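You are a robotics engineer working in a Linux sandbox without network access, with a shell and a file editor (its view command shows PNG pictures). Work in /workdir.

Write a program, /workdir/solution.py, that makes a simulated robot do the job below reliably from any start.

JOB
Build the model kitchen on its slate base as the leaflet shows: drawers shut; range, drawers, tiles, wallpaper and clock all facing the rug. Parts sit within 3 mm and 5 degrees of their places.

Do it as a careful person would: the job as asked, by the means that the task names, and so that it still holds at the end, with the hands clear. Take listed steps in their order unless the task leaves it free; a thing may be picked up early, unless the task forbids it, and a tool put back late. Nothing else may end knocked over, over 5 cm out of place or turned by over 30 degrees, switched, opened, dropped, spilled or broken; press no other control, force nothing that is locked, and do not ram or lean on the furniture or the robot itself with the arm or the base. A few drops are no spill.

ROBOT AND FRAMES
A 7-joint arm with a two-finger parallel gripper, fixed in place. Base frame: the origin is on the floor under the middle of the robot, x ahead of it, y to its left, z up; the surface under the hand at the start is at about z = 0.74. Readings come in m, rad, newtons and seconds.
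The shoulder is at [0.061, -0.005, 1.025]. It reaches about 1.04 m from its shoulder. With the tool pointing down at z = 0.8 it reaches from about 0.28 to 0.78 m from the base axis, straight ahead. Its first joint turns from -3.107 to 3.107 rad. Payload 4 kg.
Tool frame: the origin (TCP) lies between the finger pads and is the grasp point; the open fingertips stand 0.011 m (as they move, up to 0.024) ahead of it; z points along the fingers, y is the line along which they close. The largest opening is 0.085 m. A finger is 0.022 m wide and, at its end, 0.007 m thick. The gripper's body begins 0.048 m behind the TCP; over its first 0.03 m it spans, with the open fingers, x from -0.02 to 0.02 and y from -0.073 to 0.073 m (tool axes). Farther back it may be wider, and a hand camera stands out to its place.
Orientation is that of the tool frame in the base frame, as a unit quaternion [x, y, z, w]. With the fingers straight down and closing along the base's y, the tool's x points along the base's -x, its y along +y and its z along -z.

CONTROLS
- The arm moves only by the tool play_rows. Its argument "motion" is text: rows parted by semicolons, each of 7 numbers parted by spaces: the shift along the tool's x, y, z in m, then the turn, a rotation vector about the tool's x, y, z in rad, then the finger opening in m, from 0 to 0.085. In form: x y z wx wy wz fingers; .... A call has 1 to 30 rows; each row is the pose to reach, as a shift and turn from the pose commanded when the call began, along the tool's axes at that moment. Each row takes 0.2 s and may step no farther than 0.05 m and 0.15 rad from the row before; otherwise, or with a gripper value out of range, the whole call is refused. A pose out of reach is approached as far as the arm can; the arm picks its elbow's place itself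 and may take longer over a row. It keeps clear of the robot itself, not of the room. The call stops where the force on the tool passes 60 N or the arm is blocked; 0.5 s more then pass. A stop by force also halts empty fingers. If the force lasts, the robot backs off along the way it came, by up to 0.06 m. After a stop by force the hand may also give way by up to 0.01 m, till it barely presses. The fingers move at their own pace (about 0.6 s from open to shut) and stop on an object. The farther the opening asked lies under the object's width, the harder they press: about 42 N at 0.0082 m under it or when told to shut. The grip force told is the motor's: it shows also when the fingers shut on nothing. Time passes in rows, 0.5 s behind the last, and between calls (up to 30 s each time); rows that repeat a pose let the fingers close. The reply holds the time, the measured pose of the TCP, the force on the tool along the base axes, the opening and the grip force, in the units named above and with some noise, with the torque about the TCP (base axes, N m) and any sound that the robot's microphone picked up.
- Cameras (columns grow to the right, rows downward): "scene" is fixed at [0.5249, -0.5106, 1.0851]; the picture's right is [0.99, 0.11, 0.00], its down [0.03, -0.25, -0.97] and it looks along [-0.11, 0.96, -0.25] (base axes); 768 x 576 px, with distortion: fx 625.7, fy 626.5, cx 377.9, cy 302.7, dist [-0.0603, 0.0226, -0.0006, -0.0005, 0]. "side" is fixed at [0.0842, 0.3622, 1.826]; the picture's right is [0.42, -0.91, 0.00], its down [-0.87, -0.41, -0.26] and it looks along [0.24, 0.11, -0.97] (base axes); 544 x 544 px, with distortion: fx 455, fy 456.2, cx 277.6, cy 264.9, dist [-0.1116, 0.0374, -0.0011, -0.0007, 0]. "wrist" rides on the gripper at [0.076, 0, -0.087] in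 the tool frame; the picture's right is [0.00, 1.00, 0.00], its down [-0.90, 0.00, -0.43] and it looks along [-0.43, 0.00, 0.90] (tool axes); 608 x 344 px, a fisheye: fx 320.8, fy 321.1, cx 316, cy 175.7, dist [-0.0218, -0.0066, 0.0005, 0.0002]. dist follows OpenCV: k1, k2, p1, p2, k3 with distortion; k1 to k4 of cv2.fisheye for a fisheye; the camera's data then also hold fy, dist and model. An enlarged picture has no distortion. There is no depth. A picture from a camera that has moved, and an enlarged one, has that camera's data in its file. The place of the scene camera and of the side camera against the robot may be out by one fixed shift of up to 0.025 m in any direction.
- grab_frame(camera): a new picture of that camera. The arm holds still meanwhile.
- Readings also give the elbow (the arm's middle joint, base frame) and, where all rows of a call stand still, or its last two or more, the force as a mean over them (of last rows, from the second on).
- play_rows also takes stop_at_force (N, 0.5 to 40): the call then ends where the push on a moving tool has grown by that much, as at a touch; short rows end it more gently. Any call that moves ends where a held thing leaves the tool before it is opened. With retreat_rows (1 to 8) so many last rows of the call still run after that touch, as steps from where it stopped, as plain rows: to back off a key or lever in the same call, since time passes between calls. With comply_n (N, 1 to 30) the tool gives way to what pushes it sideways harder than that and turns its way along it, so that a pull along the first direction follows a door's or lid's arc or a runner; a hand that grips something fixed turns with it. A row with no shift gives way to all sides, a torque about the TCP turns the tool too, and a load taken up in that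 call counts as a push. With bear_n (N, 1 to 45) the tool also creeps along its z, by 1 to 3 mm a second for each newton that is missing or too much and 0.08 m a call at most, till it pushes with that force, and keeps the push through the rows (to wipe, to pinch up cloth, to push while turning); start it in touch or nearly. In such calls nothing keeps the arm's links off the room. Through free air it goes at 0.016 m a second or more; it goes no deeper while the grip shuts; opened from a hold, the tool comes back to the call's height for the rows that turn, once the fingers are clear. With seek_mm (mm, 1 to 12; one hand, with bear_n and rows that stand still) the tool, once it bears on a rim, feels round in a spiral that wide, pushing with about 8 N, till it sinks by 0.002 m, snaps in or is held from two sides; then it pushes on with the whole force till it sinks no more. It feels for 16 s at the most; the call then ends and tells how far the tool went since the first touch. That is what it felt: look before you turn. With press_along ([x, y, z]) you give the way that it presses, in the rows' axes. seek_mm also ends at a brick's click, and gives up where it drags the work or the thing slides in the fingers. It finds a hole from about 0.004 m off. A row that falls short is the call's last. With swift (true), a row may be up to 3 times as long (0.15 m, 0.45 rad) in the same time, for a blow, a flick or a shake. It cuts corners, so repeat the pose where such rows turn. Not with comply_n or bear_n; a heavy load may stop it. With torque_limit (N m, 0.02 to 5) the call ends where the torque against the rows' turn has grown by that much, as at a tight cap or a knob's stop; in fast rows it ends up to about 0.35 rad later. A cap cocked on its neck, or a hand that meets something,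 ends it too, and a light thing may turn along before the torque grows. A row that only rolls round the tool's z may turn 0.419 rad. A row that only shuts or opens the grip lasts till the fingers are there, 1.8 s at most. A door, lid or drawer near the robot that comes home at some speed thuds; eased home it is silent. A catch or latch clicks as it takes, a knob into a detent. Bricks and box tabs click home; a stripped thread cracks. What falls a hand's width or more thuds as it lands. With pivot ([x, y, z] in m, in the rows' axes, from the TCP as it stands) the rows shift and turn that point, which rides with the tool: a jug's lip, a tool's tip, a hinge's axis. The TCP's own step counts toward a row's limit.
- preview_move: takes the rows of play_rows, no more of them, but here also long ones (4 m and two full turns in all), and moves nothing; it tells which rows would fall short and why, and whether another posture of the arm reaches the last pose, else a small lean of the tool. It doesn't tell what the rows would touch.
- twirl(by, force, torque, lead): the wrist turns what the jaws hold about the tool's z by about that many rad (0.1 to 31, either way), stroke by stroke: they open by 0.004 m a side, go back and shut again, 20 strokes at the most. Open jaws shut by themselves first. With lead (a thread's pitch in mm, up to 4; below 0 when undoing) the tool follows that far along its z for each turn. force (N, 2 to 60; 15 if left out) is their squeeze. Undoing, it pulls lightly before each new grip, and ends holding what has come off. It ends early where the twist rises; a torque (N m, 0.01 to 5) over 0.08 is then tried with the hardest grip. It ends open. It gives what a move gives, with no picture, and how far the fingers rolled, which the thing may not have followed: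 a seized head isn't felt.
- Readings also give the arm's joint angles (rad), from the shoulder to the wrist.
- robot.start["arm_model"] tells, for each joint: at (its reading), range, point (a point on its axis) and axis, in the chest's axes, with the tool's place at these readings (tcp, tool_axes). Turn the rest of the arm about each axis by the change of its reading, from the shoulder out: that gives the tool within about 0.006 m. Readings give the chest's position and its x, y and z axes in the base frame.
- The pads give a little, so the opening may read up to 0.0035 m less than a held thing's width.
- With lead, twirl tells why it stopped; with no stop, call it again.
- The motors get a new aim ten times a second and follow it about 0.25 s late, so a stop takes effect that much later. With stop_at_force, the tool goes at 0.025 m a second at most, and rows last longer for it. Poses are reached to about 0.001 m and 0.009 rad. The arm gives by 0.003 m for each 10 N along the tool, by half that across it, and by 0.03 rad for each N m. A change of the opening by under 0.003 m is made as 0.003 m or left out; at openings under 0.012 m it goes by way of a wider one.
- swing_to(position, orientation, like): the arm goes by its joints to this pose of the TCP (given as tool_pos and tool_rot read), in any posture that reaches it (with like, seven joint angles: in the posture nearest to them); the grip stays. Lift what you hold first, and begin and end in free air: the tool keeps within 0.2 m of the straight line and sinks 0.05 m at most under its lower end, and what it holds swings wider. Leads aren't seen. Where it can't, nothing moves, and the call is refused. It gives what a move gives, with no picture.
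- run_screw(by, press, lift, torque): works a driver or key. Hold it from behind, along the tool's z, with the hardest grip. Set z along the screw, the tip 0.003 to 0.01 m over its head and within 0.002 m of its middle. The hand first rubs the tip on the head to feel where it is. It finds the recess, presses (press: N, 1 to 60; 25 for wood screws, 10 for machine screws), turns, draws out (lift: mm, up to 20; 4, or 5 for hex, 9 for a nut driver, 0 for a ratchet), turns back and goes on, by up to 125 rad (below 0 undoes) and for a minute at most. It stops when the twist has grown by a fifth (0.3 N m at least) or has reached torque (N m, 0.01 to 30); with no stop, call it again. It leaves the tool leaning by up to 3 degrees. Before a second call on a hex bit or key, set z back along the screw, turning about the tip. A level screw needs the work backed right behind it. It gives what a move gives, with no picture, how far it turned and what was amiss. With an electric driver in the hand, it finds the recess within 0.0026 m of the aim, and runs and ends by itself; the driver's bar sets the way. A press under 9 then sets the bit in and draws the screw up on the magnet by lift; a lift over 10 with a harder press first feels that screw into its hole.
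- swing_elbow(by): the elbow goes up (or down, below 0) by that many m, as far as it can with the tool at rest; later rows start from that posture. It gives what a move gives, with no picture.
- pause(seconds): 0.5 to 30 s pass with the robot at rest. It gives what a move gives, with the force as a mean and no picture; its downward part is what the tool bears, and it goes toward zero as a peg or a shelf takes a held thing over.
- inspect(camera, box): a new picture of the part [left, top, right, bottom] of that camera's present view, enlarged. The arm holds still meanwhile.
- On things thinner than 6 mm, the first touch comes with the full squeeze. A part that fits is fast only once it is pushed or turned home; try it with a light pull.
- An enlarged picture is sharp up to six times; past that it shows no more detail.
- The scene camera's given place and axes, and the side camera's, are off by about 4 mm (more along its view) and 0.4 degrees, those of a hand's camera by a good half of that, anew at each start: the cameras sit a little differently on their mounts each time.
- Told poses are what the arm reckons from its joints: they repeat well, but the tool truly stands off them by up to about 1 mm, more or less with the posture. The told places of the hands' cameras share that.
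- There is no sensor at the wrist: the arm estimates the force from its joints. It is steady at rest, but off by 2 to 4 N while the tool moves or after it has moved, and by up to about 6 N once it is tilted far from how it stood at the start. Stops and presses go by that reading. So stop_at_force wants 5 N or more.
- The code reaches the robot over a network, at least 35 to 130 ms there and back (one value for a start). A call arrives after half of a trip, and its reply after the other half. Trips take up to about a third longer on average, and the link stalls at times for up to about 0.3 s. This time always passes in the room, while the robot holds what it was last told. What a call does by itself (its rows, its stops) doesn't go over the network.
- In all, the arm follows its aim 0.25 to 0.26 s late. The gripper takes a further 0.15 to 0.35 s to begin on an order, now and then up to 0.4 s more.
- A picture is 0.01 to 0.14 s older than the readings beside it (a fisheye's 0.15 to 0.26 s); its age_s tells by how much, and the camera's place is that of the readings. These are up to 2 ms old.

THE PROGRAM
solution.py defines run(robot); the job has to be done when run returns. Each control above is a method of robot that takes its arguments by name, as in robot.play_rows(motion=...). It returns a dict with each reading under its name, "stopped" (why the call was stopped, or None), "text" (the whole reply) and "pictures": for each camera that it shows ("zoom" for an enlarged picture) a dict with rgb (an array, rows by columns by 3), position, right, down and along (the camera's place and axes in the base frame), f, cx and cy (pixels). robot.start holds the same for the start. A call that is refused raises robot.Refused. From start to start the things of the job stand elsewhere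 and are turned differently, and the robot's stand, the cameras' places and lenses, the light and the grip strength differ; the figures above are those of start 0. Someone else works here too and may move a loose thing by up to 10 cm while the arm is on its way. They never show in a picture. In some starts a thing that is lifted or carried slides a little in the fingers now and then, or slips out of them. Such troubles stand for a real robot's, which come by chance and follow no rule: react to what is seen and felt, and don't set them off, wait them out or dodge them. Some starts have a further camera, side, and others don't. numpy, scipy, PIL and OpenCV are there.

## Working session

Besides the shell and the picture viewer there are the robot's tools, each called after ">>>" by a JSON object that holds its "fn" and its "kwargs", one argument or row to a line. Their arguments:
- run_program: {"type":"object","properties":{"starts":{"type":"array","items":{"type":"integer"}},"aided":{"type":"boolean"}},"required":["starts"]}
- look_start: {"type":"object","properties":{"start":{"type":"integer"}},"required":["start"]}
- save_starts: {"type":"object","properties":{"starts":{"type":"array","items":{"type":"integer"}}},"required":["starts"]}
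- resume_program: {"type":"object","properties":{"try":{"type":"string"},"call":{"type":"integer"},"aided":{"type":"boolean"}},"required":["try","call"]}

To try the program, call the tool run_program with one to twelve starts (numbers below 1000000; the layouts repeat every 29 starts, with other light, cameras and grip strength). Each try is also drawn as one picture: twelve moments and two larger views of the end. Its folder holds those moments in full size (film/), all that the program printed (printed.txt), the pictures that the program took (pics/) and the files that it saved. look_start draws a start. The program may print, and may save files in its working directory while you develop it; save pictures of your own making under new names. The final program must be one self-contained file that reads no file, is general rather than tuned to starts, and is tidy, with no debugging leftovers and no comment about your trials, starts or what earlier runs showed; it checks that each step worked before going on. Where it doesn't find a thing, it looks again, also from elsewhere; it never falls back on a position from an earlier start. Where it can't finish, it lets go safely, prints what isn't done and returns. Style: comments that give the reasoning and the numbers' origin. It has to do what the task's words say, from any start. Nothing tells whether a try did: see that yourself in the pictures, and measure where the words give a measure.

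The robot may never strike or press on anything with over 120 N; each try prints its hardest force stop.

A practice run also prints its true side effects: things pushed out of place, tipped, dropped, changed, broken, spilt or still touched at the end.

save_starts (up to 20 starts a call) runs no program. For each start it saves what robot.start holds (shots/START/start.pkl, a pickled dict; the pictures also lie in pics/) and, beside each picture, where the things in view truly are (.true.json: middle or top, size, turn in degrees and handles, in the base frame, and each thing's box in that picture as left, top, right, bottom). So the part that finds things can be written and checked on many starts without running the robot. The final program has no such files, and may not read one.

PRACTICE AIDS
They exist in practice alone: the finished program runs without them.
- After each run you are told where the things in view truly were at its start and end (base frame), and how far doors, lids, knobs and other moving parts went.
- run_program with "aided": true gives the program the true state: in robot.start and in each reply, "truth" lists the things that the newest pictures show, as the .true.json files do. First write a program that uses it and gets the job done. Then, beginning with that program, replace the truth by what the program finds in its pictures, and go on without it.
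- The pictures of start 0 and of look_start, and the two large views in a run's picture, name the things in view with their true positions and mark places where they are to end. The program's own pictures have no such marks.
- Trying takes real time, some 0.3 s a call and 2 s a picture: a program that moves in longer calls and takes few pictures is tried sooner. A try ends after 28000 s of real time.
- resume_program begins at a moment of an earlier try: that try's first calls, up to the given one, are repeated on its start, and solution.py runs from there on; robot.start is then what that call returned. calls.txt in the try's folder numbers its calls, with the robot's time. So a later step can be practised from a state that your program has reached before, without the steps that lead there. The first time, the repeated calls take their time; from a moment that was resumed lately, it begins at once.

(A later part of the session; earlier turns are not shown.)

View /workdir/view/a.png

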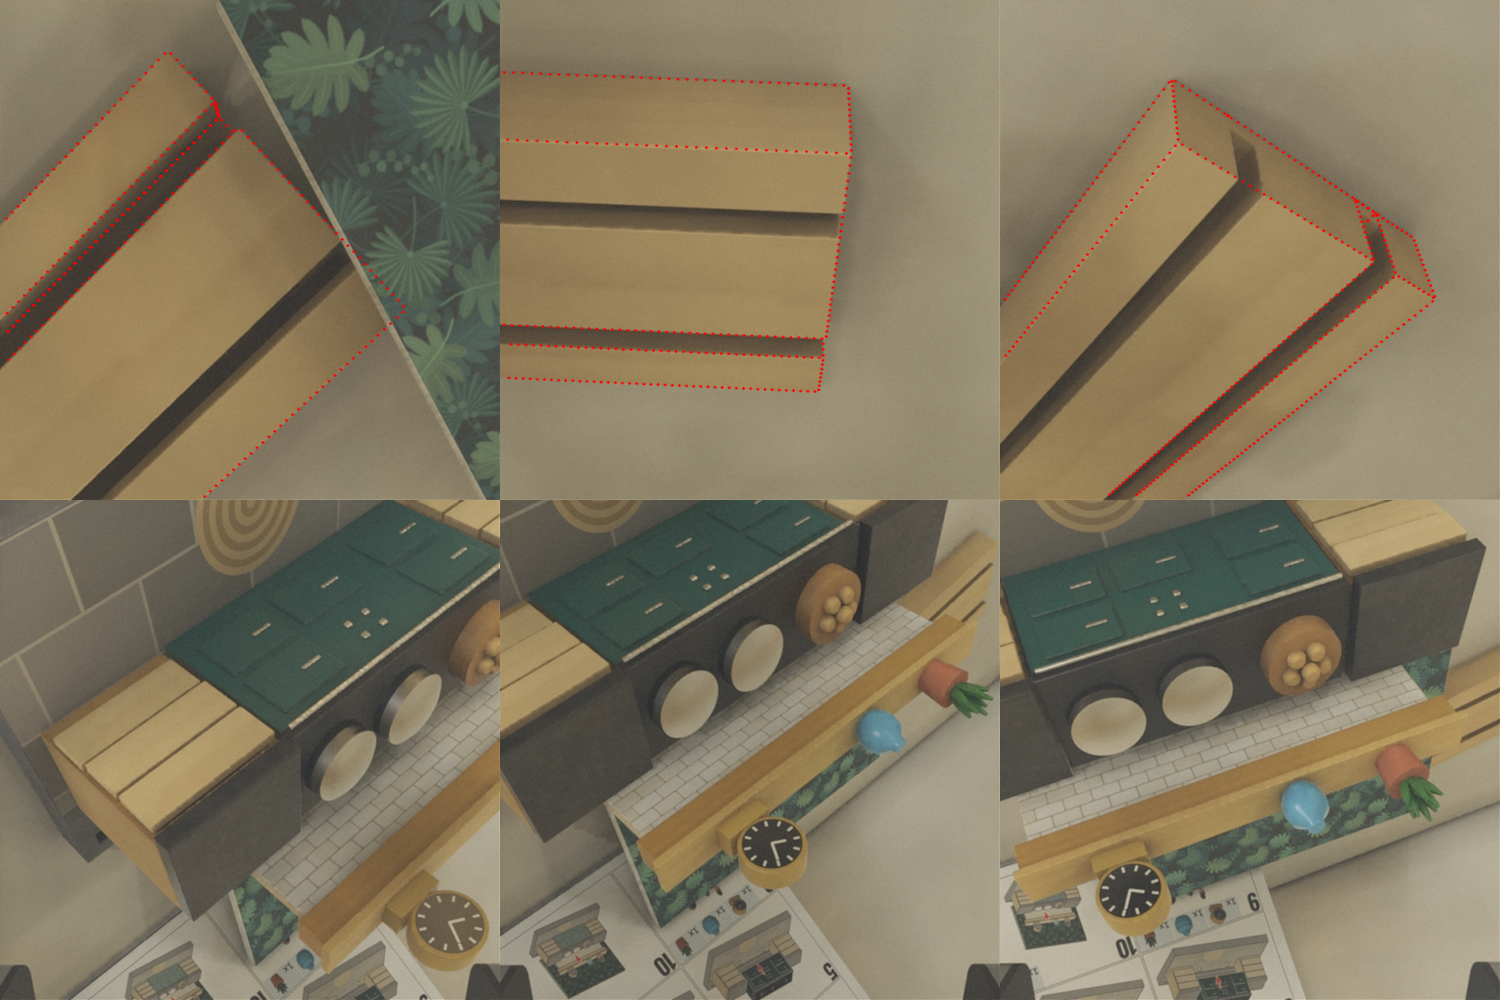

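```bash
cd /workdir; wc -l src/*.py dev/*
```

```text
    172 src/a_geom.py
    157 src/b_arm.py
    307 src/c_view.py
    142 src/d_parts.py
    203 src/e_world.py
     73 src/f_find.py
    231 src/g_scout.py
    119 src/h_grasp.py
    252 src/i_hand.py
    184 src/j_build.py
    212 src/k_panel.py
     58 src/l_job.py
      3 dev/MS.pkl
      0 dev/__pycache__
    122 dev/base.py
      6 dev/d1.py
     15 dev/d2.py
      9 dev/d3.py
     17 dev/d4.py
     10 dev/d5.py
      8 dev/d6.py
      5 dev/ed.py
     50 dev/fit.py
     10 dev/g1.py
     32 dev/h1.py
     44 dev/head.py
      2 dev/l.sh
     18 dev/l1.py
      4 dev/l2.py
     30 dev/lib.py
     39 dev/m1.py
     22 dev/m2.py
     35 dev/m3.py
     20 dev/m4.py
     19 dev/m5.py
     10 dev/m6.py
     18 dev/m7.py
     17 dev/m8.py
     65 dev/meas.py
     10 dev/mont.py
      5 dev/my.py
     21 dev/p1.py
      3 dev/r.sh
     16 dev/rect.py
      8 dev/s1.py
     11 dev/s2.py
      8 dev/sol_stock.py
      7 dev/t.py
      9 dev/t1.py
     11 dev/v.py
      6 dev/v1.py
     10 dev/v2.py
     52 dev/x008.py
   2917 totalwc: dev/__pycache__: Is a directory
```

```bash
cd /workdir; cat src/a_geom.py src/b_arm.py
```

```text
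import copy
import functools
import itertools
from typing import NamedTuple

import cv2
import numpy as np
from scipy import fft
from scipy.optimize import least_squares
from scipy.spatial import ConvexHull
from scipy.spatial.transform import Rotation

MM = 0.001
DEG = np.pi / 180
EX, EY, EZ = np.eye(3)


# ---------------------------------------------------------------- poses (4 x 4 matrices)

def unit(v):
    return v / np.maximum(np.linalg.norm(v, axis=-1, keepdims=True), 1e-12)


def turn(w):
    return cv2.Rodrigues(np.asarray(w, float))[0]


def turn_of(R):
    return Rotation.from_matrix(R[:3, :3]).as_rotvec()


def pose(p=(0, 0, 0), R=None):
    T = np.eye(4)
    T[:3, 3] = p
    if R is not None:
        T[:3, :3] = R
    return T


def flat(x, y, z, yaw=0.0):
    return pose((x, y, z), turn(EZ * yaw))


def spin(w):
    return pose(R=turn(w))


def inv(T):
    return pose(-T[:3, 3] @ T[:3, :3], T[:3, :3].T)


def apply(T, X):
    return np.asarray(X) @ T[:3, :3].T + T[:3, 3]


def moved(T, d):
    return pose(T[:3, 3] + d, T[:3, :3])


def yaw_of(T):
    return np.arctan2(T[1, 0], T[0, 0])


def wrap(a):
    return (a + np.pi) % (2 * np.pi) - np.pi


def between(A, B, s):
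    return pose(A[:3, 3] + s * (B[:3, 3] - A[:3, 3]), A[:3, :3] @ turn(s * turn_of(inv(A) @ B)))


def about(X, w):
    """A turn about that point."""
    return pose(X, turn(w)) @ pose(-np.asarray(X))


def apart(A, B):
    """Distance and angle between two poses."""
    return np.linalg.norm(A[:3, 3] - B[:3, 3]), np.linalg.norm(turn_of(inv(A) @ B))


# ---------------------------------------------------------------- shapes (given in mm)

def box(x0, x1, y0, y1, z0, z1):
    return np.array(list(itertools.product((x0, x1), (y0, y1), (z0, z1))), float)


def lathe(profile, x=0.0, y=0.0, sides=36):
    """Corners of a convex round body with the given (radius, height) profile."""
    a = np.arange(sides) * 2 * np.pi / sides
    return np.vstack([np.c_[x + r * np.cos(a), y + r * np.sin(a), np.full(sides, z)] for r, z in profile])


class Shape:
    """A rigid thing as a union of convex solids, with points spaced along all its edges.

    `paint` lists strokes (from, to, normal) of patterns on a face; each is brighter on its left.
    `vague` solids stand for parts without a clear outline: they take up room and hide, no more.
    """

    def __init__(self, solids, paint=(), step=2.0, vague=()):
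        sharp, solids = len(solids), [*solids, *vague]
        self.solids = [corners * MM for corners in solids]
        self.corners = np.vstack(self.solids)
        self.planes, edges = [], []
        for number, corners in enumerate(solids):
            hull = ConvexHull(corners * MM)
            self.planes.append(np.unique(hull.equations.round(7), axis=0))
            for i, (tri, others) in enumerate(zip(hull.simplices, hull.neighbors)):
                for k, j in enumerate(others):
                    n1, n2 = hull.equations[i, :3], hull.equations[j, :3]
                    if i < j and n1 @ n2 < 0.9999:
                        edges.append((*np.delete(hull.points[tri], k, 0), n1, n2, np.zeros(3), number))
        for a, b, n in paint:
            a, b, n = np.array(a) * MM, np.array(b) * MM, np.array(n, float)
            edges.append((a, b, n, n, unit(np.cross(n, b - a)), -1))
        rows, owner = [], []
        for a, b, n1, n2, bright, number in edges:
            count = int(np.ceil(np.linalg.norm(b - a) / (step * MM) - 0.01))
            for s in (np.arange(count) + 0.5) / count:
                rows.append([a + s * (b - a), (b - a) / count, n1, n2, bright])
                owner.append(number)
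        p, span, n1, n2, bright = np.array(rows).transpose(1, 0, 2)
        # An edge that lies flush against another solid of the same thing does not show.
        e = 0.05 * MM
        out1, out2 = unit(n1 - n2 * np.sum(n1 * n2, 1)[:, None]), unit(n2 - n1 * np.sum(n1 * n2, 1)[:, None])
        keep = np.ones(len(p), bool)
        for number, h in enumerate(self.planes):
            for probe in (p + e * (out1 - n2), p + e * (out2 - n1)):
                keep &= ((probe @ h[:, :3].T + h[:, 3]).max(1) > 0) | np.isin(owner, (number, -1))
        self.p, self.span, self.n1, self.n2, self.bright = p[keep], span[keep], n1[keep], n2[keep], bright[keep]
        self.sharp = np.array(owner)[keep] < sharp
        self.crease = (np.sum(self.n1 * self.n2, 1) < np.cos(40 * DEG)) | self.bright.any(1)
        self.all_planes, self.first_plane = np.vstack(self.planes), np.cumsum([0] + [len(h) for h in self.planes[:-1]])
        self.lo, self.hi = self.corners.min(0), self.corners.max(0)
        self.middle, self.radius = (self.lo + self.hi) / 2, np.linalg.norm(self.hi - self.lo) / 2

    def distance(self, X):
        """Lower bound of the distance from the points to the shape; negative inside."""
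        heights = X @ self.all_planes[:, :3].T + self.all_planes[:, 3]
        return np.maximum.reduceat(heights, self.first_plane, axis=1).min(1)

    def hides(self, X, eye, grow=-0.04 * MM):
        """Which of the points have this shape between them and the eye."""
        hidden = np.zeros(len(X), bool)
        sight = unit(X - eye)
        near = np.flatnonzero(np.linalg.norm(np.cross(sight, self.middle - eye), axis=1) < self.radius + abs(grow))
        for h in self.planes if len(near) else ():
            at_point = X[near] @ h[:, :3].T + h[:, 3] - grow
            rate = h[:, :3] @ eye + h[:, 3] - grow - at_point
            s = -at_point / np.where(np.abs(rate) < 1e-12, 1e-12, rate)
            enter = np.where(rate < 0, s, 0).max(1).clip(0)
            leave = np.where(rate >= 0, s, 1).min(1)
            hidden[near[enter < leave]] = True
        return hidden


def transformed(shape, T):
    return Shape([apply(T, solid) / MM for solid in shape.solids], step=4)


def gap(a, A, b, B, limit):
    """The gap between shape a at pose A and shape b at pose B, or `limit` if it is wider."""
    D = inv(B) @ A
    corners = apply(D, a.corners)
    if (corners.min(0) > b.hi + limit).any() or (corners.max(0) < b.lo - limit).any():
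        return limit
    for shape, X in ((b, apply(D, a.p)), (a, apply(inv(D), b.p))):
        X = X[((X > shape.lo - abs(limit)) & (X < shape.hi + abs(limit))).all(1)]
        if len(X):
            limit = min(limit, shape.distance(X).min())
    return limit


# ---------------------------------------------------------------- the arm and its hand

TABLE = 0.740
# Link lengths as robot.start["arm_model"] gives them: upper arm, forearm, wrist to TCP.
SHOULDER = np.array([0.06, 0.0, 1.0247])
UPPER_ARM, FOREARM, HAND = 0.4208, 0.3143, 0.3095
REACH = 0.722  # of the wrist; leaves the elbow bent by 20 degrees, clear of the stretched posture
WIDE_OPEN = 0.085
DOWN = np.diag([1.0, -1.0, -1.0])  # fingers straight down, camera towards +x
CAMERA = pose((0.076, 0, -0.087), turn(EY * -0.4444) @ turn(EZ * np.pi / 2))  # in the tool frame


def joints(T):
    """Joint angles for a tool pose with the elbow at its highest; None where the arm cannot go."""
    w = T[:3, 3] - HAND * T[:3, 2] - SHOULDER
    d = np.linalg.norm(w)
    if d > REACH or np.hypot(w[0], w[1]) < 0.23 or d < 0.27:
        return None
    q1 = np.arctan2(w[1], w[0])
    q4 = np.arccos((d * d - UPPER_ARM ** 2 - FOREARM ** 2) / (2 * UPPER_ARM * FOREARM))
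    q2 = np.arccos(w[2] / d) - np.arctan2(FOREARM * np.sin(q4), UPPER_ARM + FOREARM * np.cos(q4))
    W = (turn(EZ * q1) @ turn(EY * (q2 + q4))).T @ T[:3, :3]
    q5, q6, q7 = -np.arctan2(W[1, 2], W[0, 2]), np.arccos(np.clip(W[2, 2], -1, 1)), -np.arctan2(-W[2, 1], W[2, 0])
    # Joint 6 ends at 2.04 and joint 7 at 3.05; near q6 = 0 the wrist would flip over, near q2 = 0 the shoulder.
    if q2 < 0.05 or not 0.25 < q6 < 1.97 or abs(q5) > 2.0 or abs(q7) > 2.95:
        return None
    return np.array([q1, q2, 0.0, q4, q5, q6, q7])


def fingertip(opening):
    """How far the fingertips stand ahead of the TCP: they swing on links 57 mm long."""
    return 0.0243 - 0.965 * (0.0569 - np.sqrt(0.05715 ** 2 - (opening / 2 - 0.005) ** 2))


def prism(x, outline):
    """A (y, z) outline drawn out from -x to x."""
    return np.array([(s * x, y, z) for s in (1, -1) for y, z in outline], float)


@functools.lru_cache(None)
def hand_shape(millimetres):
    """Fingers, linkage, body, camera and last arm link at that opening, as measured in pictures."""
    y, tip = millimetres / 2, fingertip(millimetres * MM) / MM
    crank_y, crank_z = np.interp(millimetres, (0, 30, 85), (62, 67, 70)), -np.interp(millimetres, (0, 30, 85), (63, 70, 90))
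    finger = [prism(11, [(y, tip), (y + 7, tip), (y + 7, tip - 37.5), (y, tip - 37.5)]),
              prism(7.5, [(y + 7, tip - 6), (y + 13.5, tip - 7), (y + 17, tip - 38), (y + 7, tip - 38)]),
              prism(14, [(y + 5, tip - 38), (y + 14, tip - 33), (y + 31, tip - 41), (crank_y, crank_z),
                         (crank_y, crank_z - 14), (35, -105), (10, -60)]),
              prism(19.5, [(y + 3, tip - 49), (y + 16, tip - 46), (28, -75), (6, -62)])]
    body = [box(-20, 20, -36, 36, -100, -48), lathe([(39, -150), (39, -92)], sides=10),
            lathe([(47, -370), (47, -150)], sides=10), box(-55, -30, -18, 18, -120, -80),
            box(32, 77, -43, 43, -162, -137)]
    camera = box(35, 98, -18, 18, -120, -80)
    seen = finger + [f * [1, -1, 1] for f in finger] + body[:1]
    return Shape(seen + body[1:] + [camera], step=5), Shape(seen, step=50)


def hand(opening):
    return hand_shape(round(opening / MM))[0]


class Arm:
    """The robot's calls in terms of tool poses in the base frame."""

    def __init__(self, robot):
        self.robot, self.lens = robot, robot.start["pictures"]["wrist"]
        self.mount = np.eye(4)  # where the wrist camera truly sits, against its told place
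        self.offset = np.zeros(3)  # of the camera's told place against the tool's; up to 1 mm
        self.tag = ""  # DEV
        self.note(robot.start)
        self.aim, self.grip, self.stop = self.tool, WIDE_OPEN, None

    def note(self, reply):
        self.reply, self.opening = reply, reply["opening"]
        self.tool = pose(reply["tool_pos"] + self.offset, Rotation.from_quat(reply["tool_rot"]).as_matrix())
        self.force = np.array(reply.get("mean force", reply["wrist_force"]))
        for key in set(reply) - KNOWN:  # DEV
            log("  REPLY", key, reply[key])  # DEV

    def pause(self, seconds=0.5):
        self.note(self.robot.pause(seconds=seconds))

    def follow(self, poses, stride=0.035, pressing=False, **options):
        """Goes through the poses in straight lines; tells whether it got to the end.

        Rows count from the commanded pose, so that is tracked here; only after a stop, or where
        the arm fell short, is it taken anew from the readings. A pressing arm gives like a
        spring and is meant to stay behind its aim.
        """
        rows, last = [], self.aim
        for T in poses:
            far, angle = apart(last, T)
            count = int(max(1, np.ceil(far / stride), np.ceil(angle / 0.12)))
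            rows += [between(last, T, (k + 1) / count) for k in range(count)]
            last = T
        # 16 rows keep a call's turn under 2 rad, where rotation vectors still step evenly.
        for first in range(0, len(rows), 16):
            steps = [inv(self.aim) @ T for T in rows[first:first + 16]]
            motion = ";".join(" ".join(f"{v:.6f}" for v in (*D[:3, 3], *turn_of(D), self.grip)) for D in steps)
            self.note(self.robot.play_rows(motion=motion, **options))
            end = self.aim @ steps[-1]
            self.aim, self.stop = pose(end[:3, 3], turn(turn_of(end))), self.reply["stopped"]
            if self.stop or not (pressing or self.arrived()):
                log("  short", self.stop, np.round(apart(self.tool, self.aim), 4), self.force)  # DEV
                self.pause()
                if self.stop or not self.arrived():
                    self.aim, self.stop = self.tool, self.stop or "short of its aim"
                    return False
        return True

    def arrived(self):
        far, angle = apart(self.tool, self.aim)
        return far < 4 * MM and angle < 0.03

        self.grip = float(np.clip(opening, 0, WIDE_OPEN))
        self.note(self.robot.play_rows(motion=f"0 0 0 0 0 0 {self.grip:.4f}"))

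    def pixel(self, X):
        """Where points show in the fisheye picture."""
        Y = apply(inv(self.tool @ CAMERA), X)
        r = np.maximum(np.hypot(Y[..., 0], Y[..., 1]), 1e-9)
        angle = np.arctan2(r, Y[..., 2])
        return (self.lens["f"] * angle / r)[..., None] * Y[..., :2] + [self.lens["cx"], self.lens["cy"]]

    def picture(self, X=None, half=1.0):
        """An enlarged picture of what lies within `half` (m) of the point X, or of the middle."""
        self.pause()  # the picture is 0.2 s old, and the arm takes a while over its last millimetre
        size = np.array(self.lens["rgb"].shape[1::-1])
        middle, span = size / 2, size[1] / 2
        if X is not None:
            far = np.linalg.norm(X - apply(self.tool, CAMERA[:3, 3]))
            span = np.clip(self.lens["f"] * np.arctan(half / far), size[1] / 10, span)
            middle = np.clip(self.pixel(X), span, size - span)
        reply = self.robot.inspect(camera="wrist", box=[int(round(v)) for v in (*(middle - span), *(middle + span))])
        view = View(reply["pictures"]["zoom"], self.mount, self.opening)
        SAVED.append(dict(tag=self.tag, pic=view.picture, opening=self.opening))  # DEV
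        # Poses are counted as the camera's places are, so that what is seen can be aimed at.
        shift = view.tool[:3, 3] - self.tool[:3, 3]
        self.offset, self.aim, self.tool = self.offset + shift, moved(self.aim, shift), view.tool
        return view


def polar(T):
    """A tool pose as bearing, radius, height, lean (two numbers) and roll, seen from the shoulder."""
    x, y, _ = T[:3, 3] - SHOULDER
    bearing = np.arctan2(y, x)
    R = turn(EZ * -bearing) @ T[:3, :3]
    lean = unit(np.cross(-EZ, R[:, 2])) * np.arccos(np.clip(-R[2, 2], -1, 1))
    return np.array([bearing, np.hypot(x, y), T[2, 3], lean[0], lean[1], yaw_of(turn(-lean) @ R)])


def from_polar(c):
    R = turn(EZ * c[0]) @ turn([c[3], c[4], 0]) @ turn(EZ * c[5]) @ DOWN
    return pose((SHOULDER[0] + c[1] * np.cos(c[0]), SHOULDER[1] + c[1] * np.sin(c[0]), c[2]), R)
```

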